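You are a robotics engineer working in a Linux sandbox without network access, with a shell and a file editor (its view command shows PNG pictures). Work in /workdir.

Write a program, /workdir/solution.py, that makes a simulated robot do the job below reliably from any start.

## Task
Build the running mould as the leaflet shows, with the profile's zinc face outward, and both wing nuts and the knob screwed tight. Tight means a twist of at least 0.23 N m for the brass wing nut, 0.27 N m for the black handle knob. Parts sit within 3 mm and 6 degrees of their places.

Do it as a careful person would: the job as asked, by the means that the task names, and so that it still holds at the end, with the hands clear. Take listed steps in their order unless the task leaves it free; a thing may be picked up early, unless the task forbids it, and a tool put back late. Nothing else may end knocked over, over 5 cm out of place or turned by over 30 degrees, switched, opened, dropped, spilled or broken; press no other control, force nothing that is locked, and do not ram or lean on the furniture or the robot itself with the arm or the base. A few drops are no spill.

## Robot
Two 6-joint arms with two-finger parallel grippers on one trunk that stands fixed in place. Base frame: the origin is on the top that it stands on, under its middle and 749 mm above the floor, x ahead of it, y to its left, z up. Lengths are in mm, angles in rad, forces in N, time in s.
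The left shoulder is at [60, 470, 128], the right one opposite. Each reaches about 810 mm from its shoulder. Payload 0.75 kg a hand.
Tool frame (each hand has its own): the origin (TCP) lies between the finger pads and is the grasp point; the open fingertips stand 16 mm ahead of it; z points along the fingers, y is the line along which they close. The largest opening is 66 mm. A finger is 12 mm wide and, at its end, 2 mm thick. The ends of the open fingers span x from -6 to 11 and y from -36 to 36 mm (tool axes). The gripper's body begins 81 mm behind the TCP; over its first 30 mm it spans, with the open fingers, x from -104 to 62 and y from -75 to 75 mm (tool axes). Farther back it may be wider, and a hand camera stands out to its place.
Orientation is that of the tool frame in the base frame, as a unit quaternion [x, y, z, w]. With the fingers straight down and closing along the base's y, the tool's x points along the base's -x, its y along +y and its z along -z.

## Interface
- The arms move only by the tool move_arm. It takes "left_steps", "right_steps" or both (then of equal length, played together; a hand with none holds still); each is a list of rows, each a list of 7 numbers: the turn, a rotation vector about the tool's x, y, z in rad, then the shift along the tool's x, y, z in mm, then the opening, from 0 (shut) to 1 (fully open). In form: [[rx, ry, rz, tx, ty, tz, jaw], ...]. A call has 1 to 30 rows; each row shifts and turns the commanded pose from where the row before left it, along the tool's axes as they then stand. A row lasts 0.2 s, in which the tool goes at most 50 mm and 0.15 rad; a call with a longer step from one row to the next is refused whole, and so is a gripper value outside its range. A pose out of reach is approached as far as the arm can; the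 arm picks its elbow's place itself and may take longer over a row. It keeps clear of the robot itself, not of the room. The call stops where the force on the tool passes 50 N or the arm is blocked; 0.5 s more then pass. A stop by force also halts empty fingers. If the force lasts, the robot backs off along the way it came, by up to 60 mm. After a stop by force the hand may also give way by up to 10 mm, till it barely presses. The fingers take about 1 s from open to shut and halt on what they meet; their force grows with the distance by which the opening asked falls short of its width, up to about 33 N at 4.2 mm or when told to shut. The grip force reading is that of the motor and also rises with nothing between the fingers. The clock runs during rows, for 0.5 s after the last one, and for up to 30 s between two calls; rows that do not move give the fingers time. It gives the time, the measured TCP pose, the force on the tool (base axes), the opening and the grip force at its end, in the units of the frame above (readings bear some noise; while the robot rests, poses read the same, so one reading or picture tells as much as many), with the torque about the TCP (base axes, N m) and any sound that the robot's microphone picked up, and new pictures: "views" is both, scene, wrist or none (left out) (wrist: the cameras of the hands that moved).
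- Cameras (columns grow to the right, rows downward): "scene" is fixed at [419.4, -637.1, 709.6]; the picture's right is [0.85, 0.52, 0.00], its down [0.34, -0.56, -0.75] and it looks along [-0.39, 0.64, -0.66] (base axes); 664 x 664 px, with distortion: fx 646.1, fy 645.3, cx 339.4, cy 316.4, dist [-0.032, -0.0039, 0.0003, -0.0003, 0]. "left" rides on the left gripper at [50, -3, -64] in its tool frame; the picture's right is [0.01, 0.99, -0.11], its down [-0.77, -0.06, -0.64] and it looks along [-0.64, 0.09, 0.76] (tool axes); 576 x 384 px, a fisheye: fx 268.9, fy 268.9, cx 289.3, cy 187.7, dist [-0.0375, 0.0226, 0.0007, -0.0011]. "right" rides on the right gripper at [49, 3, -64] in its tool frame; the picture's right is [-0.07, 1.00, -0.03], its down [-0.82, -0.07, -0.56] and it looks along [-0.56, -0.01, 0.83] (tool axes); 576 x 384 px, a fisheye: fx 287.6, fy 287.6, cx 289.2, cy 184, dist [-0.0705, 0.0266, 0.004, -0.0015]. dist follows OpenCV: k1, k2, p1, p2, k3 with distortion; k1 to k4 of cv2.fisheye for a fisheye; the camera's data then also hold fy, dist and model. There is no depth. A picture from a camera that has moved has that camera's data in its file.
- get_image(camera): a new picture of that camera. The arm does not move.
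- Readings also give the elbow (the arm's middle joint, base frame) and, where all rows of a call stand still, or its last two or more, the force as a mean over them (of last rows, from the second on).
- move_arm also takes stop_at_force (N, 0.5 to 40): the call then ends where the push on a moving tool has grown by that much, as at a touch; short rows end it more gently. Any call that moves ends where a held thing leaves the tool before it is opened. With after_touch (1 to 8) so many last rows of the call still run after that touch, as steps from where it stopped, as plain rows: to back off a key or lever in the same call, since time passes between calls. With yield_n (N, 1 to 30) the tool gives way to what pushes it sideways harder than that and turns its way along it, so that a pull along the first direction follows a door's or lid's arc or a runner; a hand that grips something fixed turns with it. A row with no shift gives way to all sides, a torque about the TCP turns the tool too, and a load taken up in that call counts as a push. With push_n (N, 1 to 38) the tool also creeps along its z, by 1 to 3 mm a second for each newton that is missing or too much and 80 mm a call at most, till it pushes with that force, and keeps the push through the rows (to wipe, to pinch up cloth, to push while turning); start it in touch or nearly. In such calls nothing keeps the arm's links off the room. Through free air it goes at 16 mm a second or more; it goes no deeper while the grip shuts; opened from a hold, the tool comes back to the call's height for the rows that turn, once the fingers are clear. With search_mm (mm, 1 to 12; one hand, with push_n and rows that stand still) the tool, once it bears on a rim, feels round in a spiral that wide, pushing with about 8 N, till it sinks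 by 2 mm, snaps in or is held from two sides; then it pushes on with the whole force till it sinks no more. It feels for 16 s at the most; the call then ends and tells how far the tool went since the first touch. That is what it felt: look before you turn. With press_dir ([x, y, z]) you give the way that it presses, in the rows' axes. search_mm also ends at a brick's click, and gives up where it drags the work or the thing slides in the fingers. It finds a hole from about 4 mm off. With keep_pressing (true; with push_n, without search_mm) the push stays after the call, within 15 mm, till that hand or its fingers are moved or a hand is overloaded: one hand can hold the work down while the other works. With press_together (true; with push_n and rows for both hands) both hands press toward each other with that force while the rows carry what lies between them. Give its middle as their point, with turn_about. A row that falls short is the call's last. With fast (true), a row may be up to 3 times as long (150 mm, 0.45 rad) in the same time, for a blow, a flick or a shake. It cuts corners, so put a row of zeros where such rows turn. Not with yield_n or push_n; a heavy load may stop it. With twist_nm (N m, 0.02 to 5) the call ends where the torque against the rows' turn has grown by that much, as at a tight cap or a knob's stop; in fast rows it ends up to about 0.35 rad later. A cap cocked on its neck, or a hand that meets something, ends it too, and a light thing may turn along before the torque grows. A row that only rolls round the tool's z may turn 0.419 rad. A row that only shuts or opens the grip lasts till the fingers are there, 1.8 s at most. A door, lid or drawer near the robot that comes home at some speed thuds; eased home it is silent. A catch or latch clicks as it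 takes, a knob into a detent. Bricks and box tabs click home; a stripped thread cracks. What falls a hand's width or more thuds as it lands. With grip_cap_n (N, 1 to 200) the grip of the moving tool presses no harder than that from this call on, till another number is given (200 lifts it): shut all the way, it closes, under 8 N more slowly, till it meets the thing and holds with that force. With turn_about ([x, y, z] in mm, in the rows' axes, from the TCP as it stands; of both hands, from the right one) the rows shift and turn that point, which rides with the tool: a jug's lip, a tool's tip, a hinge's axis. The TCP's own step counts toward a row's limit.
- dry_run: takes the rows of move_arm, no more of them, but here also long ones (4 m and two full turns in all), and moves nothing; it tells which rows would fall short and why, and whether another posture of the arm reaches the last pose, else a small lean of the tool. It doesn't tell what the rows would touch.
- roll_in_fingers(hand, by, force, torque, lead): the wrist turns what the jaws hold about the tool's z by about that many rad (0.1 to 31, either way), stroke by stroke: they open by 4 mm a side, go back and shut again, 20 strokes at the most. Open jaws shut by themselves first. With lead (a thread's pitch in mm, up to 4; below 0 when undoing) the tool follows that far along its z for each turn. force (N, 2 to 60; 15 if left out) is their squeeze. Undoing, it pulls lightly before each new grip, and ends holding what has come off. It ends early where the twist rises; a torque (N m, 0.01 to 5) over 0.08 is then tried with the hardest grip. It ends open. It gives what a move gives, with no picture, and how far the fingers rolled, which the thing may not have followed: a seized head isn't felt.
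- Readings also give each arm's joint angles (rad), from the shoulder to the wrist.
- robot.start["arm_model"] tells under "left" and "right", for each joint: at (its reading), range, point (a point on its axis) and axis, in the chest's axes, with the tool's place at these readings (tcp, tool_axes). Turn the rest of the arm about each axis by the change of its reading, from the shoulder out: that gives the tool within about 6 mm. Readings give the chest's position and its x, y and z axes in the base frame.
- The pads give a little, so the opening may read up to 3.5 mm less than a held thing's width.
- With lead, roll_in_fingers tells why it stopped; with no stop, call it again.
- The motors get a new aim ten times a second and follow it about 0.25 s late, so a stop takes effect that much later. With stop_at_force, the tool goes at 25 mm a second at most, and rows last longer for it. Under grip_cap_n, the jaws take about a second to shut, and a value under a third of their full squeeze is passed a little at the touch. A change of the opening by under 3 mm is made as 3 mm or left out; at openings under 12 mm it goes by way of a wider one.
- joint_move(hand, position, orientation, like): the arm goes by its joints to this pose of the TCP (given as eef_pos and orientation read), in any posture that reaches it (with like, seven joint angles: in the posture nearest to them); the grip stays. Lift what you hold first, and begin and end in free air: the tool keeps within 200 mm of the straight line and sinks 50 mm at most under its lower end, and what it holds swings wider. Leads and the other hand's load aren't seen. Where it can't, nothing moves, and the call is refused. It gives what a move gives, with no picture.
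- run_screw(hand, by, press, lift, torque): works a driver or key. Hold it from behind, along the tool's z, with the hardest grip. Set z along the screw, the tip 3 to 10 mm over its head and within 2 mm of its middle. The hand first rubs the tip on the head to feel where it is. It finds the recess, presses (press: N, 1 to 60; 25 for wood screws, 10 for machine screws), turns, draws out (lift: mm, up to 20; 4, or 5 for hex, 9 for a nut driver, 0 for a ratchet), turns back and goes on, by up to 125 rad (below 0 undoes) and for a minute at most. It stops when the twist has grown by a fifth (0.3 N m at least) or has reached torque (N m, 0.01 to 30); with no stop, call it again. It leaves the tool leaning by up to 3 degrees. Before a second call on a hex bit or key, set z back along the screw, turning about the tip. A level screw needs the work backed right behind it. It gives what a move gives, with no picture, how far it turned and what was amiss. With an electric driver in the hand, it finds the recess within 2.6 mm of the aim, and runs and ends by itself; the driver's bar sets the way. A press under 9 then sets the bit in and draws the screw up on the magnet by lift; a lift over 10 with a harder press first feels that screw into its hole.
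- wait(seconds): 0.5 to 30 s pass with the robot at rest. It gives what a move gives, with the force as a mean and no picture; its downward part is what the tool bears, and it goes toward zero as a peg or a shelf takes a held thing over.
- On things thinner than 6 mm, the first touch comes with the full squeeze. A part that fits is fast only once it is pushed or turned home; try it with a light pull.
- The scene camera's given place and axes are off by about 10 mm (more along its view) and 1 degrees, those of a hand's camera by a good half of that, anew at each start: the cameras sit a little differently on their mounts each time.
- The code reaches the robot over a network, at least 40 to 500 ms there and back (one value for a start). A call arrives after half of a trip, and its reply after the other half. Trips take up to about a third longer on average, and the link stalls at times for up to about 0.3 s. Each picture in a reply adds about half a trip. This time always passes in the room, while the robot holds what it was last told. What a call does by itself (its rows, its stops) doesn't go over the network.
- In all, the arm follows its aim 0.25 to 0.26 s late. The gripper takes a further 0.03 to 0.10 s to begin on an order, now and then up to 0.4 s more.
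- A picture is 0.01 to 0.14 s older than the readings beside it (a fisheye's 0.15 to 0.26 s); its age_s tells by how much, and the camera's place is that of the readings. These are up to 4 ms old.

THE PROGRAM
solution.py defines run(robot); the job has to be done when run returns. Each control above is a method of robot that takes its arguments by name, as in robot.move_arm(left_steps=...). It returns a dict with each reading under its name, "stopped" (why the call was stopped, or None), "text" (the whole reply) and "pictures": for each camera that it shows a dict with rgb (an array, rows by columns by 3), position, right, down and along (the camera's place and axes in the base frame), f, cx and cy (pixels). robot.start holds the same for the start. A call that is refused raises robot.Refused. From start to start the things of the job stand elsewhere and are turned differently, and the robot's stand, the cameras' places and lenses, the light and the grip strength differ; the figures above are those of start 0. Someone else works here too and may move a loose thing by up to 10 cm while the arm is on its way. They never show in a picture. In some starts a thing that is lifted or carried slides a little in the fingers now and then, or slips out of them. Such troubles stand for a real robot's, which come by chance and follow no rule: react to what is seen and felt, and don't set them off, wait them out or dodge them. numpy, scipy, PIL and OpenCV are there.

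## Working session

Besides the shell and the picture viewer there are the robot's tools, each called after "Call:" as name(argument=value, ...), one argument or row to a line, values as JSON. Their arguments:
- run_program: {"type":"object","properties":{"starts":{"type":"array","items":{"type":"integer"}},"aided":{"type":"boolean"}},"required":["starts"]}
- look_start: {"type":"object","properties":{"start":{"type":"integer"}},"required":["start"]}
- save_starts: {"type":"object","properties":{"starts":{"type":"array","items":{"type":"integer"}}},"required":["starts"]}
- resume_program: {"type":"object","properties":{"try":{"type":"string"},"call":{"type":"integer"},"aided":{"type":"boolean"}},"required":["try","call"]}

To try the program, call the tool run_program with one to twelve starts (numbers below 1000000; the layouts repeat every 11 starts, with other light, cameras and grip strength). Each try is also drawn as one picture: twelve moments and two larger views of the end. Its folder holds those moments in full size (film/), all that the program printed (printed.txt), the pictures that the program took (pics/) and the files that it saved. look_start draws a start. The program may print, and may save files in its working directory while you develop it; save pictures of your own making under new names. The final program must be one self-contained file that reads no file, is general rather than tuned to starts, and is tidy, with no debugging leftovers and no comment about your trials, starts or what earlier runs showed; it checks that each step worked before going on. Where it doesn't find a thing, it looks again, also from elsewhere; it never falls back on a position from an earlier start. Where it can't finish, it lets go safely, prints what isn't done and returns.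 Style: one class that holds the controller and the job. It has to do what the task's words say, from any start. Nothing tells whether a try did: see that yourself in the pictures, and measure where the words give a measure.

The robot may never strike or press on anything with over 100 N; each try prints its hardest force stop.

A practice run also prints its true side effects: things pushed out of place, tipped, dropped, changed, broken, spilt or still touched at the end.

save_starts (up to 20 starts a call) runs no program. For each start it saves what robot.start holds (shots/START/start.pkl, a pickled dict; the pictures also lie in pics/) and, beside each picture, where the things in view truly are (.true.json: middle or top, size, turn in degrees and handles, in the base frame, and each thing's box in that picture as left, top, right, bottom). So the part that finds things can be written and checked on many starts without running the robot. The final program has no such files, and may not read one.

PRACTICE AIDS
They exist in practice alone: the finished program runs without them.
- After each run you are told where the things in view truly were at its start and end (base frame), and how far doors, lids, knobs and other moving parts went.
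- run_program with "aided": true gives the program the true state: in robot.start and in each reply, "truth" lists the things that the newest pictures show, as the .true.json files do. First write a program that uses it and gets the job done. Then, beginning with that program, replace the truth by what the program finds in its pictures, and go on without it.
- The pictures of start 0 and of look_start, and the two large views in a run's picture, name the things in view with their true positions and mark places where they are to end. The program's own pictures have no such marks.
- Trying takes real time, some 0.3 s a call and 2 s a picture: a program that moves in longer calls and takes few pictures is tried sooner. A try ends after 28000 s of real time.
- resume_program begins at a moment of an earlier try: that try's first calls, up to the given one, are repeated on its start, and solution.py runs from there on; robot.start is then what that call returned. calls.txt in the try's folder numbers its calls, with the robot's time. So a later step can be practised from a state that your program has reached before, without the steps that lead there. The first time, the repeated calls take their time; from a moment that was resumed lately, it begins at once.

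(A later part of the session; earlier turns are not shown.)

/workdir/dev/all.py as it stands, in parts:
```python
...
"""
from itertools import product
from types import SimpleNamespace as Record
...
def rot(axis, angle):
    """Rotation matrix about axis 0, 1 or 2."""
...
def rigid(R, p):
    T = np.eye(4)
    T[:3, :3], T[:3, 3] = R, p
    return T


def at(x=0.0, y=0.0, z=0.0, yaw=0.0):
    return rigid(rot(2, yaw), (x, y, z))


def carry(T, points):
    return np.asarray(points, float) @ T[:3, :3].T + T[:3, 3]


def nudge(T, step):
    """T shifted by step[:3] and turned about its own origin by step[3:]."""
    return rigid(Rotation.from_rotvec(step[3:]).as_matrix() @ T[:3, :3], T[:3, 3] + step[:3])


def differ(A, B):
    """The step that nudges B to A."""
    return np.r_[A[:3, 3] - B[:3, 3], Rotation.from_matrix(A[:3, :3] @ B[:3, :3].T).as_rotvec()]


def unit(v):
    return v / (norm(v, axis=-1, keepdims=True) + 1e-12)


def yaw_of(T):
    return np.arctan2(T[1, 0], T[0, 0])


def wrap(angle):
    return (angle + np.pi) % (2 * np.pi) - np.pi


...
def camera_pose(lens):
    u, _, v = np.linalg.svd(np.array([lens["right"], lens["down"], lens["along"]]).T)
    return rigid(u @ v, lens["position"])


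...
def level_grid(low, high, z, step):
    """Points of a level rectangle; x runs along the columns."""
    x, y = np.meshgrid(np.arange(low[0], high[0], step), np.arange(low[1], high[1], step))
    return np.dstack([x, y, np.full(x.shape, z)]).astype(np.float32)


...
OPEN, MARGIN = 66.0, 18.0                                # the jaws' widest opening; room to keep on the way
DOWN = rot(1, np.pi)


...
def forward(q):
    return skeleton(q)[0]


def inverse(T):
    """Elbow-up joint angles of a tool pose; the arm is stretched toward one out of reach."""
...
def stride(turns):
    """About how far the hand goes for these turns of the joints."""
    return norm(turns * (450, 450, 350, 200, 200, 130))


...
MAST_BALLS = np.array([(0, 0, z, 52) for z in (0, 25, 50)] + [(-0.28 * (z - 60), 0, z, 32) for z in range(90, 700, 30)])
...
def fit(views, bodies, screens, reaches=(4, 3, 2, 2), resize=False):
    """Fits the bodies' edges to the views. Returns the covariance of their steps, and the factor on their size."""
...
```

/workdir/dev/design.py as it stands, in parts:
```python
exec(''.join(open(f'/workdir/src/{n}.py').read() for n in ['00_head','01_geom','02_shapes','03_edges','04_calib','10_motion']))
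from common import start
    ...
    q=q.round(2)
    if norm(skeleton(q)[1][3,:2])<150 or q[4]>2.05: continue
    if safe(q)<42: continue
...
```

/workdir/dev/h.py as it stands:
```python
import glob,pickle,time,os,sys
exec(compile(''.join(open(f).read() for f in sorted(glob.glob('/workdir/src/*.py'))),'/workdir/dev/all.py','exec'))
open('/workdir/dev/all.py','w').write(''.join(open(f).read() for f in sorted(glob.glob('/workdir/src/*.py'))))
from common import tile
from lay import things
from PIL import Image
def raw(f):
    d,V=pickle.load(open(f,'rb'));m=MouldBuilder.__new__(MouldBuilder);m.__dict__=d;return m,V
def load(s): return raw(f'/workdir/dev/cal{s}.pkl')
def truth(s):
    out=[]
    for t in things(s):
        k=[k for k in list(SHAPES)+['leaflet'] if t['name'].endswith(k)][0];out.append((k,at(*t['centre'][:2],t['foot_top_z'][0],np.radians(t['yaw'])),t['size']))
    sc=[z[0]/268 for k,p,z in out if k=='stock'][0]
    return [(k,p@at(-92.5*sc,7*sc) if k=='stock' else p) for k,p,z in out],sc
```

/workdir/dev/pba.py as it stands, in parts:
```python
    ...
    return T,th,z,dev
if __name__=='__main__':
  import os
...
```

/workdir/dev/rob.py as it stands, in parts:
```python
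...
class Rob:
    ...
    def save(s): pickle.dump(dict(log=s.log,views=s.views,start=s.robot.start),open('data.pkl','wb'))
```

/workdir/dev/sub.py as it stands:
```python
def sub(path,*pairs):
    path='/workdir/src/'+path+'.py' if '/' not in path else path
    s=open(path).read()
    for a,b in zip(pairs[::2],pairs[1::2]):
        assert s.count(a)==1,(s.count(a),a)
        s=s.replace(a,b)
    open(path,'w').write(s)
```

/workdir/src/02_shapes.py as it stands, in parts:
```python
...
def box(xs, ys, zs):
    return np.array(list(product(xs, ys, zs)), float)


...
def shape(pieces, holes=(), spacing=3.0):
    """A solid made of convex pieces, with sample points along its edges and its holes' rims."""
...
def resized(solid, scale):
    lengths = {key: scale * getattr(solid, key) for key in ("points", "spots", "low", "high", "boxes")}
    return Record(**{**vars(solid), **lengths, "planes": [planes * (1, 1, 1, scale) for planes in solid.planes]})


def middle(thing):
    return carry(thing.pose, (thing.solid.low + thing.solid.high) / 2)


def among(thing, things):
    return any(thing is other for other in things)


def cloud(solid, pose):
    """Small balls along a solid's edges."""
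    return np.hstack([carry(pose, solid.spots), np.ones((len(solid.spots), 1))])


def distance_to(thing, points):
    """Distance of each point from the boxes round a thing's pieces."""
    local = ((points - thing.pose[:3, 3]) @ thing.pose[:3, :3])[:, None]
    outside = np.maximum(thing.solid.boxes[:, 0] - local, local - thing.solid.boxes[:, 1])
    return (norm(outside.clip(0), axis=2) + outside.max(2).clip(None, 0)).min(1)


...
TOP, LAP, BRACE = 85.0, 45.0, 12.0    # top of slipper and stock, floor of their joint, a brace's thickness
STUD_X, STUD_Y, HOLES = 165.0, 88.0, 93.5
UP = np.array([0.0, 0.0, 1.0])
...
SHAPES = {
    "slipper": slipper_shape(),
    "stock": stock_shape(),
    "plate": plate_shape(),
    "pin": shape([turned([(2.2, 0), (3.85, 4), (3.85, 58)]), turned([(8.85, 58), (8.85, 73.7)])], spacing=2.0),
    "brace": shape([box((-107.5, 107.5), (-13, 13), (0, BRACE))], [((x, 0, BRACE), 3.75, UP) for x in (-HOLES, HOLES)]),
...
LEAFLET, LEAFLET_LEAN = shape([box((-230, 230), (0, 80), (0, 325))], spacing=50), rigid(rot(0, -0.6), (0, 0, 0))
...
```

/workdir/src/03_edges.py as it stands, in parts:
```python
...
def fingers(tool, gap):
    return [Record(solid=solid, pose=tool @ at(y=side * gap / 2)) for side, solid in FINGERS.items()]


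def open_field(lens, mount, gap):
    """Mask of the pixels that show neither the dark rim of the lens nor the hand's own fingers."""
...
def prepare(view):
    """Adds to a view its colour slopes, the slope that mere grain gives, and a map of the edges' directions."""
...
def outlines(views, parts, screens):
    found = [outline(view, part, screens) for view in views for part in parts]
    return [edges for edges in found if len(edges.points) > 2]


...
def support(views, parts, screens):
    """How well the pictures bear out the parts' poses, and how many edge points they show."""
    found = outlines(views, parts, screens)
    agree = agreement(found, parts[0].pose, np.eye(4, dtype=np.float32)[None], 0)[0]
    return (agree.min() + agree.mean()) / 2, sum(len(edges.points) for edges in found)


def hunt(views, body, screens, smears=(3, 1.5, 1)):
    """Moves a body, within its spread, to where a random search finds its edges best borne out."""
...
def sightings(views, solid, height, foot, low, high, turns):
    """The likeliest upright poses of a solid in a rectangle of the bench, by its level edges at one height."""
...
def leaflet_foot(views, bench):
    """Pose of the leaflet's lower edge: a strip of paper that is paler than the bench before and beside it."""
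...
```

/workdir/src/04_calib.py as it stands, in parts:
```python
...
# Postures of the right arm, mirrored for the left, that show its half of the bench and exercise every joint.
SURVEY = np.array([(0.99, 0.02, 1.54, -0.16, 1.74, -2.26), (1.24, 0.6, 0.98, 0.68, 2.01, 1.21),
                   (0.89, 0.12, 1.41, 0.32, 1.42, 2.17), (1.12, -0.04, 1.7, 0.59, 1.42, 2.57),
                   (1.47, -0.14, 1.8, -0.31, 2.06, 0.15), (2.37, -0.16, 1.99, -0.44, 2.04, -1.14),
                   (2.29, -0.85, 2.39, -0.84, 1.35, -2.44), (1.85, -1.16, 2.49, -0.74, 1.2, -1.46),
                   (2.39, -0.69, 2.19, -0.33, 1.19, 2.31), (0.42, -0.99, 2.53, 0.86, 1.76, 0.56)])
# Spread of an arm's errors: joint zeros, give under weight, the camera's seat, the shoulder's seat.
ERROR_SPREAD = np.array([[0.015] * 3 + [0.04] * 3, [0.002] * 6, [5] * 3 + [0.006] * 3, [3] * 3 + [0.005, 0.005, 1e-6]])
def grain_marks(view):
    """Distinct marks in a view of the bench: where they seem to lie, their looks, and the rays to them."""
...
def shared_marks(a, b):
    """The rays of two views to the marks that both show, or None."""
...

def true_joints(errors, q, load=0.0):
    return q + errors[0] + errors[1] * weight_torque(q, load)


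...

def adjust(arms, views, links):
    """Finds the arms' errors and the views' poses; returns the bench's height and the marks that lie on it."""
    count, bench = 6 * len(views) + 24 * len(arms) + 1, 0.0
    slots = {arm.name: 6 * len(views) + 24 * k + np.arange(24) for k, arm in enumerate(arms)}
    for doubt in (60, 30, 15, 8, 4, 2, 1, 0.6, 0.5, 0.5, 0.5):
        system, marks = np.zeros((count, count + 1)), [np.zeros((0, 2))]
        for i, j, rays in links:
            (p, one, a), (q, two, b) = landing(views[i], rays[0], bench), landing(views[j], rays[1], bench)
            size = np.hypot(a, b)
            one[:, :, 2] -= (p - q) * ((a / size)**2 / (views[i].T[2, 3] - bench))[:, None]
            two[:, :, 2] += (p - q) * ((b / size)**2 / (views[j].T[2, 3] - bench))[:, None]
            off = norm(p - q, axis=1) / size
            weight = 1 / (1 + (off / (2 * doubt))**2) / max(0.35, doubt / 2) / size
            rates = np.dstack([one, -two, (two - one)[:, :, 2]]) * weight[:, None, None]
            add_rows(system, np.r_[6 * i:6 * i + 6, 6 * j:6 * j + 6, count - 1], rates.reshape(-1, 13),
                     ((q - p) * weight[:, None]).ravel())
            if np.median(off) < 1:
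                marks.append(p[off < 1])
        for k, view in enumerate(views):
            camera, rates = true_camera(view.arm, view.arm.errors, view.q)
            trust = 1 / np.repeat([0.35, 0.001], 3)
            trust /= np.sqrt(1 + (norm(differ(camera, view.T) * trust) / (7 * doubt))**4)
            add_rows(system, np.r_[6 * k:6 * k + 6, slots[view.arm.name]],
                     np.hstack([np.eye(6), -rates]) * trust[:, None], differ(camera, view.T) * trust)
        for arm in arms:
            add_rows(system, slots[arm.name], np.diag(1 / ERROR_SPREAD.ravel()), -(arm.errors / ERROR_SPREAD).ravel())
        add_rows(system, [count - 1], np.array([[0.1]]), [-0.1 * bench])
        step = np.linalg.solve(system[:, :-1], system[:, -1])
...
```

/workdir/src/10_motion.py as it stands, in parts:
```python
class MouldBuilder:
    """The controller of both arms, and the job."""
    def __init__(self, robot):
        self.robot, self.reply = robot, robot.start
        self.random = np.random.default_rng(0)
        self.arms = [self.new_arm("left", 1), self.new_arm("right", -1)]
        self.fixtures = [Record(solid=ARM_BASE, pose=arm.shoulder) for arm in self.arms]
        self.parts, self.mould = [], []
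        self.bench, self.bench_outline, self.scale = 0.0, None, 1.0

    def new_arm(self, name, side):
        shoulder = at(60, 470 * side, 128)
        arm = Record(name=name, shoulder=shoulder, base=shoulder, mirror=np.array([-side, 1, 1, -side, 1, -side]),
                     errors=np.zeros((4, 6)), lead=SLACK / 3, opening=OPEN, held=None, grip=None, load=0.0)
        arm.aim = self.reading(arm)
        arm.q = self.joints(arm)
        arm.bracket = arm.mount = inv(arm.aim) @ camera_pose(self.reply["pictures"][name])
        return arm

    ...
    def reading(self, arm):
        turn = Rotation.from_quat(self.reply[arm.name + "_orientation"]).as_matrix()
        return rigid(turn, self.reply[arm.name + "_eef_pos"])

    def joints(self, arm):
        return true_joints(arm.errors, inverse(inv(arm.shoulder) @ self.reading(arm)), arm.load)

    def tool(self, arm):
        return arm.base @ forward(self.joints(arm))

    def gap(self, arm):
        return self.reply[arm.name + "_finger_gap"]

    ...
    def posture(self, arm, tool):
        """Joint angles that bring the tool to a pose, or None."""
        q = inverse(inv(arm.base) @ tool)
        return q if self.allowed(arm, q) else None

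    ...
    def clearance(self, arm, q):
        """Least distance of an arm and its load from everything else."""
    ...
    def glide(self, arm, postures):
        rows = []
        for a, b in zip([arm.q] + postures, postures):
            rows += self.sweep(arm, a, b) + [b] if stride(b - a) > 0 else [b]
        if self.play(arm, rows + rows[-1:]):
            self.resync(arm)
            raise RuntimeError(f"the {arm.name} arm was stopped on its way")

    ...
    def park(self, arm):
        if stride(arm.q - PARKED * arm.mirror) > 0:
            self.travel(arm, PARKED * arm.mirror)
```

```bash
cd /workdir/dev && sed -i 's/or q\[4\]>2.05: continue/or q[4]>2.05 or not 0<q[0]<2.7: continue/' design.py && python3 design.py | tail -11 | tee /tmp/sv.txt && python3 - <<'E'
import re
P=[l.split(')')[0]+')' for l in open('/tmp/sv.txt')][:10]
p='/workdir/src/04_calib.py';s=open(p).read()
a=s.index('SURVEY = ');b=s.index('# Spread of')
s=s[:a]+'SURVEY = np.array(['+',\n                   '.join(', '.join(P[i:i+2]) for i in range(0,10,2))+'])\n'+s[b:]
open(p,'w').write(s)
E
cd /workdir && cat > src/05_job.py <<'E'
# ---------------------------------------------------------------- the job

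HALF_TURNS, ANY_TURN = np.arange(2) * np.pi, np.arange(12) * np.pi / 6
TILTS = np.radians([0, 10, -10, 20, -20, 30, -30])


def kind(rim, least, foot=0, guesses=(0,), width=0, mass=0, holds=(), spins=HALF_TURNS, tilts=TILTS, alike=(0,), off=3.5):
    """How a kind of part is found and held.

    rim: height of the edges it is sought by; least: the support that shows it; foot: height at which it stands;
    guesses: turns that its rim doesn't tell apart; holds: where the fingertips go, with the hand at one of the spins
    and tilts, and the tool's axis off behind them; alike: turns that leave it as it was."""
    return Record(**locals())


KINDS = {
    "brace": kind(BRACE, 0.55, width=26, mass=0.04, holds=[(x, 0, 1.5) for x in (0, 20, -20, 40, -40)], alike=HALF_TURNS),
    "slipper": kind(TOP, 0.45, guesses=HALF_TURNS, width=40, mass=0.4, holds=[(0, y, 58) for y in (19, -19)],
                    spins=HALF_TURNS + np.pi / 2, tilts=TILTS[:3]),
    "stock": kind(TOP, 0.45, guesses=HALF_TURNS, width=18, mass=0.15, holds=[(x, 0, 62) for x in (90, 72, 108)]),
    "block": kind(24, 0.45),
    "pin": kind(73.7, 0.5, foot=4, width=17.7, mass=0.01, holds=[(0, 0, 60)], spins=ANY_TURN, alike=ANY_TURN),
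    "plate": kind(80, 0.35, foot=4, width=5, mass=0.06, holds=[(-48, 0, 89)]),
    "knob": kind(40.2, 0.45, width=38, mass=0.04, holds=[(0, 0, 27)], spins=ANY_TURN, tilts=(0,), alike=ANY_TURN, off=0),
    "nut": kind(9, 0.3, guesses=ANY_TURN[:6], width=16, mass=0.02, holds=[(0, 0, 1)], tilts=(0,), alike=ANY_TURN, off=0),
}


def brace_seat(side, z):
    return at(STUD_X / 2, side * STUD_Y / 2, z, np.arctan2(-side * STUD_Y, STUD_X))


# The leaflet's steps after the slipper: each part's seat on the slipper, the heights over that seat at which it
# enters something, and the twist (N m) to which it is screwed.
STEPS = [Record(name=name, kind=part, seat=seat, entries=entries, twist=twist) for name, part, seat, entries, twist in (
    ("stock", "stock", at(), (TOP, LAP), 0),
    ("pin", "pin", at(z=TOP - 58), (58,), 0),
    ("profile plate", "plate", at(119.7, -12, 0), (TOP,), 0),
    ("low brace", "brace", brace_seat(-1, TOP), (36,), 0),
    ("high brace", "brace", brace_seat(1, TOP + BRACE), (24,), 0),
    ("low wing nut", "nut", at(0, -STUD_Y, TOP + BRACE), (11,), 0.33),
    ("high wing nut", "nut", at(0, STUD_Y, TOP + 2 * BRACE), (11,), 0.33),
    ("knob", "knob", at(STUD_X, 0, TOP + 2 * BRACE), (12,), 0.38),
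)]


E
cat > src/11_sight.py <<'E'
    # ------------------------------------------------------------ sight

    def imagine(self, arm, q):
        """The view from a posture, without its picture."""
        other = self.other(arm)
        balls = np.vstack([MAST_BALLS, self.balls(arm, q)[-10:], self.balls(other, self.joints(other))[-19:]])
        return Record(arm=arm, lens=arm.lens, mask=arm.field, slope=None, gap=self.gap(arm),
                      T=arm.base @ forward(q) @ arm.mount, doubt=np.repeat([0.5, 0.0015], 3), balls=balls,
                      screens=self.fixtures + fingers(self.tool(other), self.gap(other)))

    def look(self, arm):
        arm.lens = self.robot.get_image(camera=arm.name)["pictures"][arm.name]
        view = self.imagine(arm, true_joints(arm.errors, joint_readings(arm, arm.lens), arm.load))
        prepare(view)
        return view

    def vantages(self, arm, target, distance, rise, count):
        """Free postures from which a hand's camera faces a target, within these distances and elevations."""
        arm.field = open_field(arm.lens, arm.mount, self.gap(arm))
        found = []
        for attempt in range(4000):
            along = rot(2, self.random.uniform(0, 2 * np.pi)) @ rot(1, self.random.uniform(*rise))[:, 0]
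            right = unit(np.cross(along, UP))
            turn = np.column_stack([right, np.cross(along, right), along]) @ rot(2, self.random.uniform(0, 2 * np.pi))
            eye = target - along * (self.random.uniform(*distance) + attempt / 40)
            q = self.posture(arm, rigid(turn @ rot(0, -0.25), eye) @ inv(arm.mount))
            if q is not None and q[2] > 0.6 and abs(q[3]) < 1.7 and self.clearance(arm, q) > MARGIN + 8:
                found.append(q)
                if len(found) == count:
                    break
        return found

    def visit(self, arm, postures):
        """Goes to the first of the postures to which there is a way."""
        for q in postures[:4]:
            route = self.route(arm, q)
            if route:
                self.glide(arm, route)
                return True
        return False

    def resting(self, parts, shift=2.0, turn=0.015, give=1.0):
        """Parts that stand on the bench together, as a body to fit."""
        first = parts[0]
        foot = self.bench + self.scale * first.kind.foot
        level = at(*first.pose[:2, 3], foot, yaw_of(first.pose)) @ inv(first.pose)
        for part in parts:
            part.pose = level @ part.pose
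        lean = 0.02 if first.kind.foot else 0.0015 * give
        turn *= 12 if first.name == "nut" else 1
        return Record(parts=parts, pivot=at(*middle(first)[:2], foot, yaw_of(first.pose)), step=np.zeros(6),
                      spread=np.array([shift, shift, 0.5 * give, lean, lean, turn]))

    def gripped(self, arm):
        """The part in a hand, as a body to fit: it may slide and swing between the pads."""
        spread = np.array([2, 0.5, 2, 0.015, 0.05, 0.15 if arm.held.name == "nut" else 0.015])
        return Record(parts=[arm.held], pivot=self.tool(arm) @ PADS, step=np.zeros(6), spread=spread)

    def follow(self, views, body):
        """Fits a body near where it is believed to be; returns how well the pictures bear that out."""
        start, results = [part.pose for part in body.parts], []
        for smears in ((), (3, 1.5, 1)):
            place(body.parts, start)
            hunt(views, body, self.parts, smears)
            fit(views, [body], self.parts)
            results.append((support(views, body.parts, self.parts), [part.pose for part in body.parts], body.step))
        merit, poses, body.step = max(results, key=lambda result: result[0])
        place(body.parts, poses if merit > body.parts[0].kind.least else start)
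        return merit

    def guesses(self, part, views, low, high):
        """Lists of poses at which a part may stand, the likeliest first."""
        foot = self.bench + self.scale * part.kind.foot
        if part.name == "plate":
            block = self.named("block")[0]
            yield [block.pose @ at(x * self.scale, 0, 0, turn) for x in (-15, 15) for turn in HALF_TURNS]
            return
        rivals = self.fixtures + [other for other in self.parts if other is not part and not other.kind.foot
                                  and not (part.kind.foot and other.name == "block")]
        for poses in sightings(views, part.solid, self.scale * part.kind.rim, foot, low, high, part.kind.guesses):
            centre = middle(Record(solid=part.solid, pose=poses[0]))
            if norm(centre[:2]) > 45 and all(distance_to(thing, centre[None]) > 4 for thing in rivals):
                yield poses

    def find(self, part, views, low=(-230, -460), high=(410, 460)):
        """Seeks a part in a rectangle of the bench; returns whether it is there."""
        best = (-1, part.pose)
        for poses in islice(self.guesses(part, views, low, high), 6):
            near = sorted(views, key=lambda view: norm(view.T[:2, 3] - poses[0][:2, 3]))[:12]
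            for part.pose in poses:
                best = max(best, (self.follow(near, self.resting([part])), part.pose), key=lambda trial: trial[0])
            if best[0] > 1.4 * part.kind.least:
                break
        part.pose = best[1]
        return best[0] > part.kind.least

    def gauge(self, views):
        """Finds the size of the parts, roughly, by a brace."""
        brace, trials = new_part("brace", 1), []
        for (pose,) in list(islice(self.guesses(brace, views, (-230, -460), (410, 460)), 2)):
            for scale in np.arange(0.88, 1.13, 0.02):
                brace = new_part("brace", scale, pose)
                body = self.resting([brace])
                body.spread[0] = 8
                hunt(views, body, [])
                trials.append((support(views, [brace], []), scale))
        self.scale = max(trials, default=(0, 1.0))[1]

    def overlook(self, target):
        """Views from high over a place, taken by the nearest free hand."""
        arm = min(self.arms, key=lambda arm: (arm.held is not None, norm(arm.base[:3, 3] - target)))
        if not self.other(arm).held:
            self.park(self.other(arm))
        views = []
        for _ in range(4):
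            postures = self.vantages(arm, np.r_[target[:2], 30], (260, 320), (1.05, 1.5), 12)
            postures.sort(key=lambda q: -min((stride(q - joint_readings(arm, view.lens)) for view in views), default=0))
            if self.visit(arm, postures):
                views.append(self.look(arm))
        return views

    def relocate(self, part):
        """Looks for a part that isn't where it was believed to be: round that place, then all over the bench."""
        centre = middle(part)
        if not (self.find(part, self.overlook(centre), centre[:2] - 270, centre[:2] + 270)
                or self.find(part, self.survey())):
            raise RuntimeError(f"the {part.name} is nowhere to be seen")

    def survey(self):
        views = []
        for arm in self.arms:
            self.park(arm)
        for arm in self.arms:
            for q in SURVEY * arm.mirror:
                self.glide(arm, [q, q])
                views.append(self.look(arm))
                views[-1].bracket = inv(self.reading(arm)) @ camera_pose(arm.lens)
            self.park(arm)
        return views

    def calibrate(self, views):
        """Finds the arms' errors, the bench and the leaflet; returns whether the bench's grain sufficed."""
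        for arm in self.arms:
            seats = [differ(view.bracket, arm.bracket) for view in views if view.arm is arm]
            arm.bracket = nudge(arm.bracket, np.median(seats, 0))
        self.bench, marks = adjust(self.arms, views)
        if len(marks) < 500:
            return False
        self.bench_edges = ConvexHull(marks).equations
        for view in views:
            prepare(view)
            view.doubt = np.repeat([0.1, 0.0003], 3)
        self.fixtures.append(Record(solid=LEAFLET, pose=leaflet_foot(views, self.bench) @ LEAFLET_LEAN))
        return True

    def take_stock(self, views):
        """Finds all parts and their size."""
        self.gauge(views)
        for name in ("brace", "brace", "slipper", "stock", "block", "pin", "plate", "knob", "nut", "nut"):
            part = new_part(name, self.scale)
            if not self.find(part, views):
                self.relocate(part)
            self.parts.append(part)
        large = [part for part in self.parts if part.name in ("brace", "slipper", "stock")]
        self.scale *= fit(views, [self.resting([part]) for part in large], self.parts, resize=True)[1]
        for part in self.parts:
            part.solid = resized(SHAPES[part.name], self.scale)
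        fit(views, [self.resting([part]) for part in self.parts], self.parts)

    def named(self, name):
        return [part for part in self.parts if part.name == name and not among(part, self.mould)]

E
python3 - <<'E'
import sys;sys.path.insert(0,'/workdir/dev')
from sub import sub
sub('00_head','import product','import islice, product')
sub('05_job','''def brace_seat''','''def new_part(name, scale, pose=at()):
    return Record(name=name, kind=KINDS[name], solid=resized(SHAPES[name], scale), pose=pose)


def place(parts, poses):
    for part, pose in zip(parts, poses):
        part.pose = pose


def brace_seat''')
sub('01_geom','DOWN = rot(1, np.pi)','DOWN = rot(1, np.pi)\nTIPS, PADS = 15.5, at(3.5, 0, 8)                         # the fingertips and the pads\' middle, in the tool\'s frame')
sub('04_calib','''def true_joints''','''def joint_readings(arm, lens):
    return inverse(inv(arm.shoulder) @ camera_pose(lens) @ inv(arm.bracket))


def true_joints''','def adjust(arms, views, links)','def adjust(arms, views)','''    count, bench = 6''','''    grain = [grain_marks(view) for view in views]
    links = [(i, j, rays) for i in range(len(views)) for j in range(i) if (rays := shared_marks(grain[i], grain[j]))]
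    count, bench = 6''','view.arm.errors, view.q)','view.arm.errors, joint_readings(view.arm, view.lens))')
sub('10_motion','bench_outline','bench_edges','''        arm.bracket = arm.mount = inv(arm.aim) @ camera_pose(self.reply["pictures"][name])''','''        arm.lens, arm.field = self.reply["pictures"][name], None
        arm.bracket = arm.mount = inv(arm.aim) @ camera_pose(arm.lens)''')
sub('03_edges','''    """How well the pictures bear out the parts' poses, and how many edge points they show."""''','''    """How well the pictures bear out the parts' poses: about 0 if they aren't there, and up to 1 if they are."""''',
'''    return (agree.min() + agree.mean()) / 2, sum(len(edges.points) for edges in found)''','''    return (agree.min() + agree.mean()) / 2 * min(1, sum(len(edges.points) for edges in found) / 25)''')
E
cat > dev/dbg.py <<'E'
"""development hooks: logging, overlays, checkpoints.  exec'd after the sources."""
import pickle as _pk, time as _time, os as _os
from PIL import Image as _Image
np.set_printoptions(precision=2, suppress=True, linewidth=200)
DEG=np.array([1,1,1,57.3,57.3,57.3])
def draw(v,parts,k=2,show=None):
    im=cv2.resize((255*(v.lens['rgb']/255)**.7*(.7+.3*v.mask[...,None])).astype(np.uint8),None,fx=k,fy=k,interpolation=cv2.INTER_CUBIC)
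    for e in outlines([v],show or parts,parts):
        for p in ((e.pixels+.5)*k-.5).round().astype(int): im[p[1],p[0]]=(0,255,255)
    return im
def slim(v): return Record(**{k:x for k,x in vars(v).items() if k not in('tone','slope','edges','mask')})
class Spy:
    def __init__(s,r,n=0): s.r=r;s.n=n;s.Refused=r.Refused;s.start=r.start;s.truth=None
    def __getattr__(s,k):
        def f(**a):
            s.n+=1;r=getattr(s.r,k)(**a);s.truth=r.get('truth',s.truth)
            if r.get('stopped') and 'as much as was asked' not in r['stopped']: print('   !',s.n,k,r['stopped'][:160])
            extra=[l for l in r['text'].split('\n') if not l.startswith(('t:','left','right','chest','stopped','truth'))]
            if extra and k!='get_image': print('   ?',s.n,k,' | '.join(extra)[:300])
            return r
        return f
def hook(name,after):
    f=getattr(MouldBuilder,name)
    def g(self,*a,**k):
        r=f(self,*a,**k);after(self,r,*a,**k);return r
    setattr(MouldBuilder,name,g)
def xyzt(T): return np.r_[T[:3,3],np.degrees(yaw_of(T))].round(1)
def ckpt(m,tag):
    d=dict(m.__dict__,robot=None);_pk.dump((d,m.robot.n),open(f'ck_{m.robot.n}.pkl','wb'));print('== checkpoint',m.robot.n,tag,'t',m.reply['t'],'cpu %.0f'%_time.process_time())
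def restore(robot,f):
    d,n=_pk.load(open(f,'rb'));m=MouldBuilder.__new__(MouldBuilder);m.__dict__=d;m.robot=Spy(robot,n) if robot else None
    for p in m.parts: p.kind=KINDS[p.name];p.solid=resized(SHAPES[p.name],m.scale)
    return m
E
echo "exec(open('/workdir/dev/dbg.py').read())" >> dev/h.py
cat > dev/det.py <<'E'
from h import *
def ready(s):
    m,V=load(s);m.bench_edges=ConvexHull(m.marks).equations
    for v in V: v.gap=66;v.balls=MAST_BALLS;v.screens=list(m.fixtures);v.doubt=np.repeat([.1,.0003],3);prepare(v);v.arm.lens=v.lens;v.arm.field=None
    m.fixtures.append(Record(solid=LEAFLET,pose=leaflet_foot(V,m.bench)@LEAFLET_LEAN));return m,V
if __name__=='__main__':
  hook('follow',lambda m,r,V,b:print('%.2f'%r,end=' '));hook('find',lambda m,r,p,*a:print(p.name+('' if r else ' LOST'),end='; '));MouldBuilder.relocate=lambda m,p:0
  for s in map(int,sys.argv[1:]):
    m,V=ready(s);T,sc=truth(s);t=time.time();hook('gauge',lambda m,r,V:setattr(m,'g',m.scale));m.take_stock(V)
    print('\n#',s,'%.0fs scale %.3f %.3f %.3f'%(time.time()-t,m.g,m.scale,sc),' '.join('%s %.0f/%.0f'%(p.name,*min((norm(p.pose[:2,3]-q[:2,3]),min(abs(np.degrees(wrap(yaw_of(p.pose)-yaw_of(q)+a))) for a in (HALF_TURNS if p.name in('brace','nut','block') else [0]))*(p.name not in('pin','knob'))) for k,q in T if k==p.name)) for p in m.parts))
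    pickle.dump((m.__dict__,0),open(f'found{s}.pkl','wb'))
E
cd dev && export OMP_NUM_THREADS=1 OPENBLAS_NUM_THREADS=1 && (python3 det.py 0 1 2 3 4 5 > /tmp/a.txt 2>&1 & python3 det.py 6 7 8 9 10 > /tmp/b.txt 2>&1; wait; cat /tmp/a.txt /tmp/b.txt | sed 's/0\././g')
```

```text
(0.99, 0.02, 1.54, -0.16, 1.74, -2.26) 82 [ 317. -192.  300.] [-0.52 -0.22 -0.82]
(1.11, -0.23, 1.88, -0.43, 1.78, -0.58) 82 [ 220. -315.  314.] [ 0.19  0.15 -0.97]
(2.3, 0.05, 1.7, -0.95, 1.82, -0.89) 45 [ -47. -168.  342.] [ 0.36  0.31 -0.88]
(2.37, -0.16, 1.99, -0.44, 2.04, -1.14) 43 [ -23. -268.  300.] [ 0.22 -0.35 -0.91]
(2.39, -0.69, 2.19, -0.33, 1.19, 2.31) 47 [-118. -299.  307.] [ 0.47  0.5  -0.73]
(1.44, -0.16, 1.78, 0.42, 2.0, 1.25) 79 [  -1. -222.  334.] [ 0.12 -0.26 -0.96]
(1.31, 0.45, 0.89, 0.56, 1.89, 1.82) 71 [ 73.  12. 349.] [ 0.02 -0.19 -0.98]
(1.12, -0.04, 1.7, 0.59, 1.42, 2.57) 79 [153. -69. 306.] [-0.41 -0.28 -0.87]
(0.83, -0.7, 2.2, 0.85, 1.47, 2.2) 79 [ 104. -237.  362.] [-0.39  0.09 -0.92]
(0.93, -0.58, 1.92, 0.28, 1.49, 0.51) 108 [ 113. -290.  351.] [ 0.48  0.55 -0.69]
(0.0, -0.4, 1.6, 0.0, 1.8, 0.0) 139 [ -47. -168.  342.] [ 0.36  0.31 -0.88]
1.08 brace; 1.04 brace; .74 .16 slipper; .73 .27 stock; .69 block; 1.03 pin; .13 .19 .36 .74 plate; 1.29 knob; .29 .30 .45 .71 .69 .43 nut; .26 .30 .51 .67 .52 .40 nut; 
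# 0 31s scale 1.060 1.050 1.052 brace 4/0 brace 4/1 slipper 3/0 stock 4/0 block 4/0 pin 4/0 plate 5/0 knob 4/0 nut 4/1 nut 4/0
1.09 brace; 1.13 brace; .84 .16 slipper; .76 .29 stock; .77 block; 1.02 pin; .09 .19 .36 .71 plate; 1.14 knob; .19 .27 .40 .53 .42 .30 nut; .25 .25 .39 .64 .63 .37 nut; 
# 1 32s scale .960 .966 .966 brace 3/0 brace 2/0 slipper 2/0 stock 2/0 block 1/0 pin 2/0 plate 1/0 knob 1/0 nut 2/0 nut 2/0
1.06 brace; 1.00 brace; .49 .22 .21 .17 .19 .82 slipper; .26 .72 stock; .81 block; 1.06 pin; .67 .30 .17 .13 plate; .95 knob; .24 .36 .46 .59 .42 .31 nut; .32 .25 .29 .45 .61 .61 nut; 
# 2 33s scale 1.000 1.005 1.007 brace 2/1 brace 2/1 slipper 1/1 stock 7/1 block 5/1 pin 3/0 plate 6/1 knob 8/0 nut 4/1 nut 6/1
1.06 brace; 1.10 brace; .92 .16 slipper; .84 .34 stock; .63 .29 .22 .22 .24 .20 block; 1.06 pin; .11 .20 .32 .68 plate; 1.09 knob; .28 .41 .54 .49 .30 .24 nut; .21 .31 .45 .58 .47 .27 nut; 
# 3 32s scale .980 .980 .981 brace 3/1 brace 4/1 slipper 4/0 stock 3/0 block 3/0 pin 4/0 plate 4/0 knob 3/0 nut 4/0 nut 3/0
1.25 brace; 1.15 brace; .50 .24 .22 .20 .21 .91 slipper; .87 .32 stock; .91 block; 1.11 pin; .16 .17 .41 .82 plate; 1.21 knob; .25 .46 .60 .59 .34 .24 nut; .26 .26 .41 .63 .63 .38 nut; 
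# 4 31s scale .940 .943 .944 brace 4/0 brace 4/0 slipper 5/0 stock 5/0 block 4/0 pin 4/0 plate 4/0 knob 4/0 nut 4/1 nut 4/0
1.01 brace; .98 brace; .79 .16 slipper; .68 .29 stock; .74 block; .90 pin; .15 .11 .26 .51 plate; 1.21 knob; .17 .20 .37 .51 .45 .30 nut; .25 .48 .48 .29 .17 .14 nut; 
# 5 30s scale .940 .933 .933 brace 2/0 brace 1/0 slipper 2/1 stock 2/0 block 1/0 pin 2/0 plate 0/0 knob 1/0 nut 2/0 nut 1/1
1.21 brace; 1.15 brace; .91 .21 slipper; .72 .33 stock; .67 block; .99 pin; .15 .12 .32 .64 plate; 1.11 knob; .26 .38 .50 .38 .34 .27 nut; .21 .27 .43 .60 .47 .30 nut; 
# 6 31s scale 1.040 1.034 1.034 brace 2/0 brace 2/0 slipper 2/0 stock 3/0 block 3/0 pin 4/0 plate 3/0 knob 4/0 nut 3/1 nut 3/0
1.20 brace; 1.00 brace; .87 .16 slipper; .79 .30 stock; .74 block; 1.12 pin; .12 .23 .33 .74 plate; 1.21 knob; .39 .29 .30 .39 .65 .47 nut; .23 .22 .40 .60 .61 .36 nut; 
# 7 31s scale 1.000 1.004 1.004 brace 2/1 brace 2/1 slipper 1/1 stock 0/1 block 2/0 pin 0/0 plate 2/0 knob 2/0 nut 1/0 nut 2/1
1.05 brace; 1.06 brace; .81 .14 slipper; .76 .28 stock; .69 block; .96 pin; .08 .15 .27 .58 plate; .53 .10 .12 -.01 .06 .06 knob; .25 .37 .47 .38 .34 .27 nut; .20 .23 .30 .47 .36 .28 nut; 
# 8 32s scale .960 .965 .966 brace 2/0 brace 2/1 slipper 2/0 stock 2/0 block 2/0 pin 1/0 plate 3/0 knob 2/0 nut 2/0 nut 1/0
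.97 brace; 1.00 brace; .75 .15 slipper; .68 .32 stock; .56 .33 .19 .13 .16 .14 block; 1.08 pin; .12 .22 .27 .69 plate; .91 knob; .35 .23 .38 .43 .64 .47 nut; .22 .32 .51 .57 .39 .21 nut; 
# 9 32s scale .980 .989 .989 brace 2/1 brace 3/1 slipper 2/1 stock 1/1 block 2/0 pin 3/0 plate 2/0 knob 3/0 nut 3/0 nut 2/1
1.17 brace; .90 brace; .50 .22 .18 .83 slipper; .26 .76 stock; .82 block; .93 pin; .70 .31 .15 .07 plate; 1.20 knob; .26 .39 .58 .60 .43 .27 nut; .30 .41 .59 .45 .34 .23 nut; 
# 10 30s scale 1.000 .998 1.000 brace 2/0 brace 2/0 slipper 3/0 stock 3/0 block 3/0 pin 2/0 plate 3/0 knob 3/0 nut 3/1 nut 3/1
```

```bash
cd /workdir && python3 - <<'E'
import sys;sys.path.insert(0,'/workdir/dev')
from sub import sub
sub('03_edges','centre = at(*solid.points[rim, :2].mean(0))','centre = at(*(solid.points[rim, :2].min(0) + solid.points[rim, :2].max(0)) / 2)')
sub('10_motion','''        self.parts, self.mould = [], []
''','''        self.parts, self.mould, self.site = [], [], []
''')
E
cat > src/12_plan.py <<'E'
    # ------------------------------------------------------------ choosing grips and places

    def sized(self, pose):
        return rigid(pose[:3, :3], self.scale * pose[:3, 3])

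    def seats(self, step):
        """The poses that a step's part may take in the mould."""
        return [self.mould[0].pose @ self.sized(step.seat) @ at(yaw=turn) for turn in KINDS[step.kind].alike]

    def grasps(self, part):
        """Tool poses in the part's frame, each with a mark against it."""
        for (rank, hold), spin, tilt in product(enumerate(part.kind.holds), part.kind.spins, part.kind.tilts):
            tips = rigid(rot(2, spin) @ DOWN @ rot(1, tilt), self.scale * np.array(hold) + (0, 0, 5 * abs(tilt)))
            yield tips @ at(-part.kind.off, 0, -TIPS), 0.15 * ((rank + 1) // 2) + 1.5 * abs(tilt)

    def awkwardness(self, arm, tool, part, lift):
        """How hard it is to bring a hand straight down to a pose at a part: from 0 to infinite."""
        width = self.scale * part.kind.width
        postures = [self.posture(arm, at(z=z) @ tool) for z in (0, lift / 2, lift)]
        if any(q is None for q in postures) or stride(postures[0] - postures[2]) > 250 + 2 * lift:
            return np.inf
        bend = postures[2][2]
        if part.kind.off == 0 and not np.allclose(tool[:2, 3], part.pose[:2, 3], atol=3):
            postures.append(postures[0] + (0, 0, 0, 0, 0, np.pi / 2))
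        room = min(self.room(self.balls(arm, q, width + 2 * SIDE_GAP)[:-4], [part]) for q in postures)
        return np.inf if room < 0 else 3 * np.exp(-room / 2) + 5 * max(0, 0.9 - bend)**2 + max(0, abs(postures[0][5]) - 2.6)

    def plan(self, part, seats, lift, arms=None):
        """The best way to take a part where it stands and lower it onto one of the seats, or None."""
        best = Record(cost=np.inf)
        for arm, (grasp, mark) in product(arms or self.arms, self.grasps(part)):
            if mark < best.cost:
                mark += self.awkwardness(arm, part.pose @ grasp, part, 60)
            for seat in seats if mark < best.cost else ():
                cost = mark + self.awkwardness(arm, seat @ grasp, part, lift + 25)
                if cost < best.cost:
                    best = Record(cost=cost, arm=arm, grasp=grasp, seat=seat)
        return best if best.cost < np.inf else None

    def plan_step(self, step, part):
        return self.plan(part, self.seats(step), self.scale * step.entries[0])

    def on_bench(self, points):
        """How far points lie within the part of the bench that was seen."""
        return -(points[..., :2] @ self.bench_edges[:, :2].T + self.bench_edges[:, 2]).max(-1)

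    def stake_out(self, pose):
        self.site = [new_part(name, self.scale, pose) for name in ("slipper", "stock")]

    def in_the_way(self, part):
        """Whether a loose part stands on the site, or so near that the mould would keep the hand from it."""
        if part.name not in ("stock", "brace", "nut", "knob") or among(part, self.mould):
            return False
        site = self.site[:1] if part.name == "stock" else self.site
        return any(distance_to(thing, carry(part.pose, part.solid.spots)).min() < 10
                   or distance_to(thing, middle(part)[None]) < 48 for thing in site)

    def rehearse(self, site):
        """What it would cost to build the mould with the slipper at this pose."""
        poses, slipper = [part.pose for part in self.parts], self.named("slipper")[0]
        self.stake_out(site)
        cost, self.mould = 0, [slipper]
        for part in filter(self.in_the_way, self.parts):
            cost, part.pose = cost + 1 + (part.name != "nut"), at(z=-1000)
        if site is not slipper.pose:
            move = self.plan(slipper, [site], 10)
            cost, slipper.pose = cost + (1 + move.cost if move else np.inf), site
        for step in STEPS:
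            if cost == np.inf:
                break
            plans = [(self.plan_step(step, part), part) for part in self.named(step.kind)]
            plan, part = min(plans, key=lambda pair: pair[0].cost if pair[0] else np.inf)
            if plan is None and not part.kind.foot:
                cost, part.pose = cost + (part.pose[2, 3] > -1000), self.seats(step)[0]
                plan = self.plan_step(step, part)
            cost, part.pose = cost + (plan.cost if plan else np.inf), self.seats(step)[0]
            self.mould.append(part)
        place(self.parts, poses)
        self.mould = []
        return cost

    def choose_site(self):
        """A pose for the slipper at which the mould has room and every part can be brought to it."""
        slipper = self.named("slipper")[0]
        sites = np.array([at(x, y, self.bench, yaw) for x, y, yaw in product(
            range(-40, 341, 15), range(-180, 181, 15), np.radians(range(0, 360, 10)))])

        def spread_out(points):
            return self.scale * np.array(points) @ sites[:, :3, :3].transpose(0, 2, 1) + sites[:, None, :3, 3]

        def strain(points, name, reach):
            shoulder = min((arm.base[:3, 3] for arm in self.arms), key=lambda p: norm(p - middle(self.named(name)[0])))
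            return ((norm((spread_out(points) - shoulder)[..., :2], axis=2) - reach).clip(0) / 50)**2

        cost = (strain([(0, 0, 0), (70, -12, 0)], "pin", 500).sum(1)
                + strain([(82, 44, 0), (82, -44, 0)], "brace", 520).clip(0, 1.2).sum(1)
                + strain([(0, STUD_Y, 0), (0, -STUD_Y, 0), (STUD_X, 0, 0)], "knob", 480).clip(0, 1.2).sum(1))
        feet = spread_out([(0, 100, 0), (0, -100, 0), (216, 0, 0)])
        studs = spread_out([(0, STUD_Y, 0), (0, -STUD_Y, 0), (STUD_X, 0, 0), (70, 0, 0)])
        keep = (cost < 7) & (self.on_bench(feet).min(1) > 0) & (norm(studs[..., :2], axis=2).min(1) > 85)
        sites, cost = sites[keep], cost[keep]
        border = spread_out([(x, y, 10) for x in (-20, 20) for y in range(-110, 111, 20)]
                            + [(x, y, 10) for x in range(-42, 229, 18) for y in (9, -9 - 14 * (x > 0))])
        room = norm(border[..., :2], axis=2).min(1) - 53
        for thing in self.fixtures + self.named("block"):
            room = np.minimum(room, distance_to(thing, border.reshape(-1, 3)).reshape(border.shape[:2]).min(1))
        tight = np.where(room > 6, 2 * np.exp(-room / 10), np.inf)
        for part in self.named("nut") + self.named("brace") + self.named("knob"):
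            cost += norm((border - middle(part))[..., :2], axis=2).min(1) < 48
        trials = []
        self.stake_out(slipper.pose)
        if self.room(cloud(self.site[1].solid, slipper.pose), [p for p in self.parts if p.name != "block"]) > 10:
            trials.append((self.rehearse(slipper.pose), slipper.pose))
        for k in np.argsort(cost + tight + self.random.uniform(0, 0.7, len(cost)))[:300]:
            if sum(trial[0] < np.inf for trial in trials) < 25:
                trials.append((self.rehearse(sites[k]) + tight[k], sites[k]))
        cost, site = min(trials, key=lambda trial: trial[0], default=(np.inf, None))
        if cost == np.inf:
            raise RuntimeError("there is no room to build the mould")
        self.stake_out(site)
        return site

    def choose_spot(self, part):
        """A plan that sets a part down clear of the site, where it can be taken to its seat."""
        home, mould = part.pose, self.mould
        step = [step for step in STEPS if step.kind == part.name][-len(self.named(part.name))]
        self.mould, found = mould or self.site[:1], []
        for attempt in range(6000):
            spot = at(*self.random.uniform((-100, -340), (340, 340)), self.bench, self.random.uniform(0, 2 * np.pi))
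            ghost = new_part(part.name, self.scale, spot)
            balls = cloud(ghost.solid, spot)
            if (self.on_bench(balls).min() < 15 or abs(balls[:, 1]).max() > 355 or self.in_the_way(ghost)
                    or self.room(balls, [part]) < 45 - attempt / 200):
                continue
            move, part.pose = self.plan(part, [spot], 10), spot
            onward, part.pose = move and self.plan_step(step, part), home
            if onward:
                found.append((move.cost + onward.cost, move))
            if len(found) == 8:
                break
        self.mould = mould
        if not found:
            raise RuntimeError(f"there is no place to set the {part.name} down")
        return min(found, key=lambda pair: pair[0])[1]

E
python3 - <<'E'
import sys;sys.path.insert(0,'/workdir/dev')
from sub import sub
sub('01_geom','''DOWN = rot(1, np.pi)''','''SIDE_GAP = 6.0                                           # room between a part and each finger that passes it
DOWN = rot(1, np.pi)''')
E
cat > dev/site_.py <<'E'
from h import *
W=np.full((3*300,4*400,3),255,np.uint8)
hook('rehearse',lambda m,r,s:m.C.append(r))
for s in range(11):
    m,_=raw(f'found{s}.pkl');m.site=[];m.C=[];t=time.time()
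    for p in m.parts: p.kind=KINDS[p.name]
    S=m.choose_site();way=[p for p in m.parts if m.in_the_way(p)];print(s,'%.0fs'%(time.time()-t),len(m.C),'%.1f'%min(m.C),xyzt(S),[p.name for p in way],end=' ')
    o=np.array([200+400*(s%4),190+300*(s//4)]);px=lambda p:(o-.4*np.array(p)[...,1::-1]).astype(np.int32)
    def dr(t,c):
        for b in t.solid.boxes: cv2.polylines(W,[cv2.convexHull(px(carry(t.pose,box(*b.T))))],True,c)
    for t in m.parts+m.fixtures: dr(t,(0,0,0))
    for t in m.site: dr(t,(0,160,0))
    g=level_grid((-250,-480),(450,480),0,5).reshape(-1,3);g=px(g[abs(m.on_bench(g))<3]);W[g[:,1],g[:,0]]=(255,0,255);cv2.circle(W,px([0,0,0]),21,(0,0,255));cv2.putText(W,str(s),o+[-190,-160],0,.8,(0,0,0))
    for p in way: p.pose=m.choose_spot(p).seat;dr(p,(255,0,0))
    m.mould=m.named('slipper');m.mould[0].pose=S
    for st in STEPS:
        pl,p=min([(m.plan_step(st,p),p) for p in m.named(st.kind)],key=lambda x:x[0].cost if x[0] else 99)
        if not pl: p.pose=m.choose_spot(p).seat;dr(p,(0,0,255));pl=m.plan_step(st,p);print('*',end='')
        print('%s:%s%.1f/%d'%(p.name,pl.arm.name[0],pl.cost,round(np.degrees(np.arccos(-pl.grasp[2,2])))),end=' ');p.pose=pl.seat;m.mould.append(p)
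    print()
Image.fromarray(W).save('a.png')
E
cd dev && python3 site_.py
```

```text
0 40s 25 10.9 [ 215.   -30.    -9.1 -160. ] ['nut'] stock:l0.4/0 pin:r1.2/0 plate:l0.8/10 brace:r0.2/0 brace:r0.0/0 nut:l2.0/0 nut:r2.0/0 *knob:r2.5/0 
1 41s 29 9.5 [ 230.    30.    -5.2 -150. ] ['nut'] stock:l0.0/0 pin:l1.3/0 plate:l0.5/0 brace:r0.2/0 brace:r0.0/0 nut:l2.0/0 Traceback (most recent call last):
  File "/workdir/dev/site_.py", line 18, in <module>
    if not pl: p.pose=m.choose_spot(p).seat;dr(p,(0,0,255));pl=m.plan_step(st,p);print('*',end='')
                      ~~~~~~~~~~~~~^^^
  File "/workdir/dev/all.py", line 1208, in choose_spot
    raise RuntimeError(f"there is no place to set the {part.name} down")
RuntimeError: there is no place to set the nut down
```

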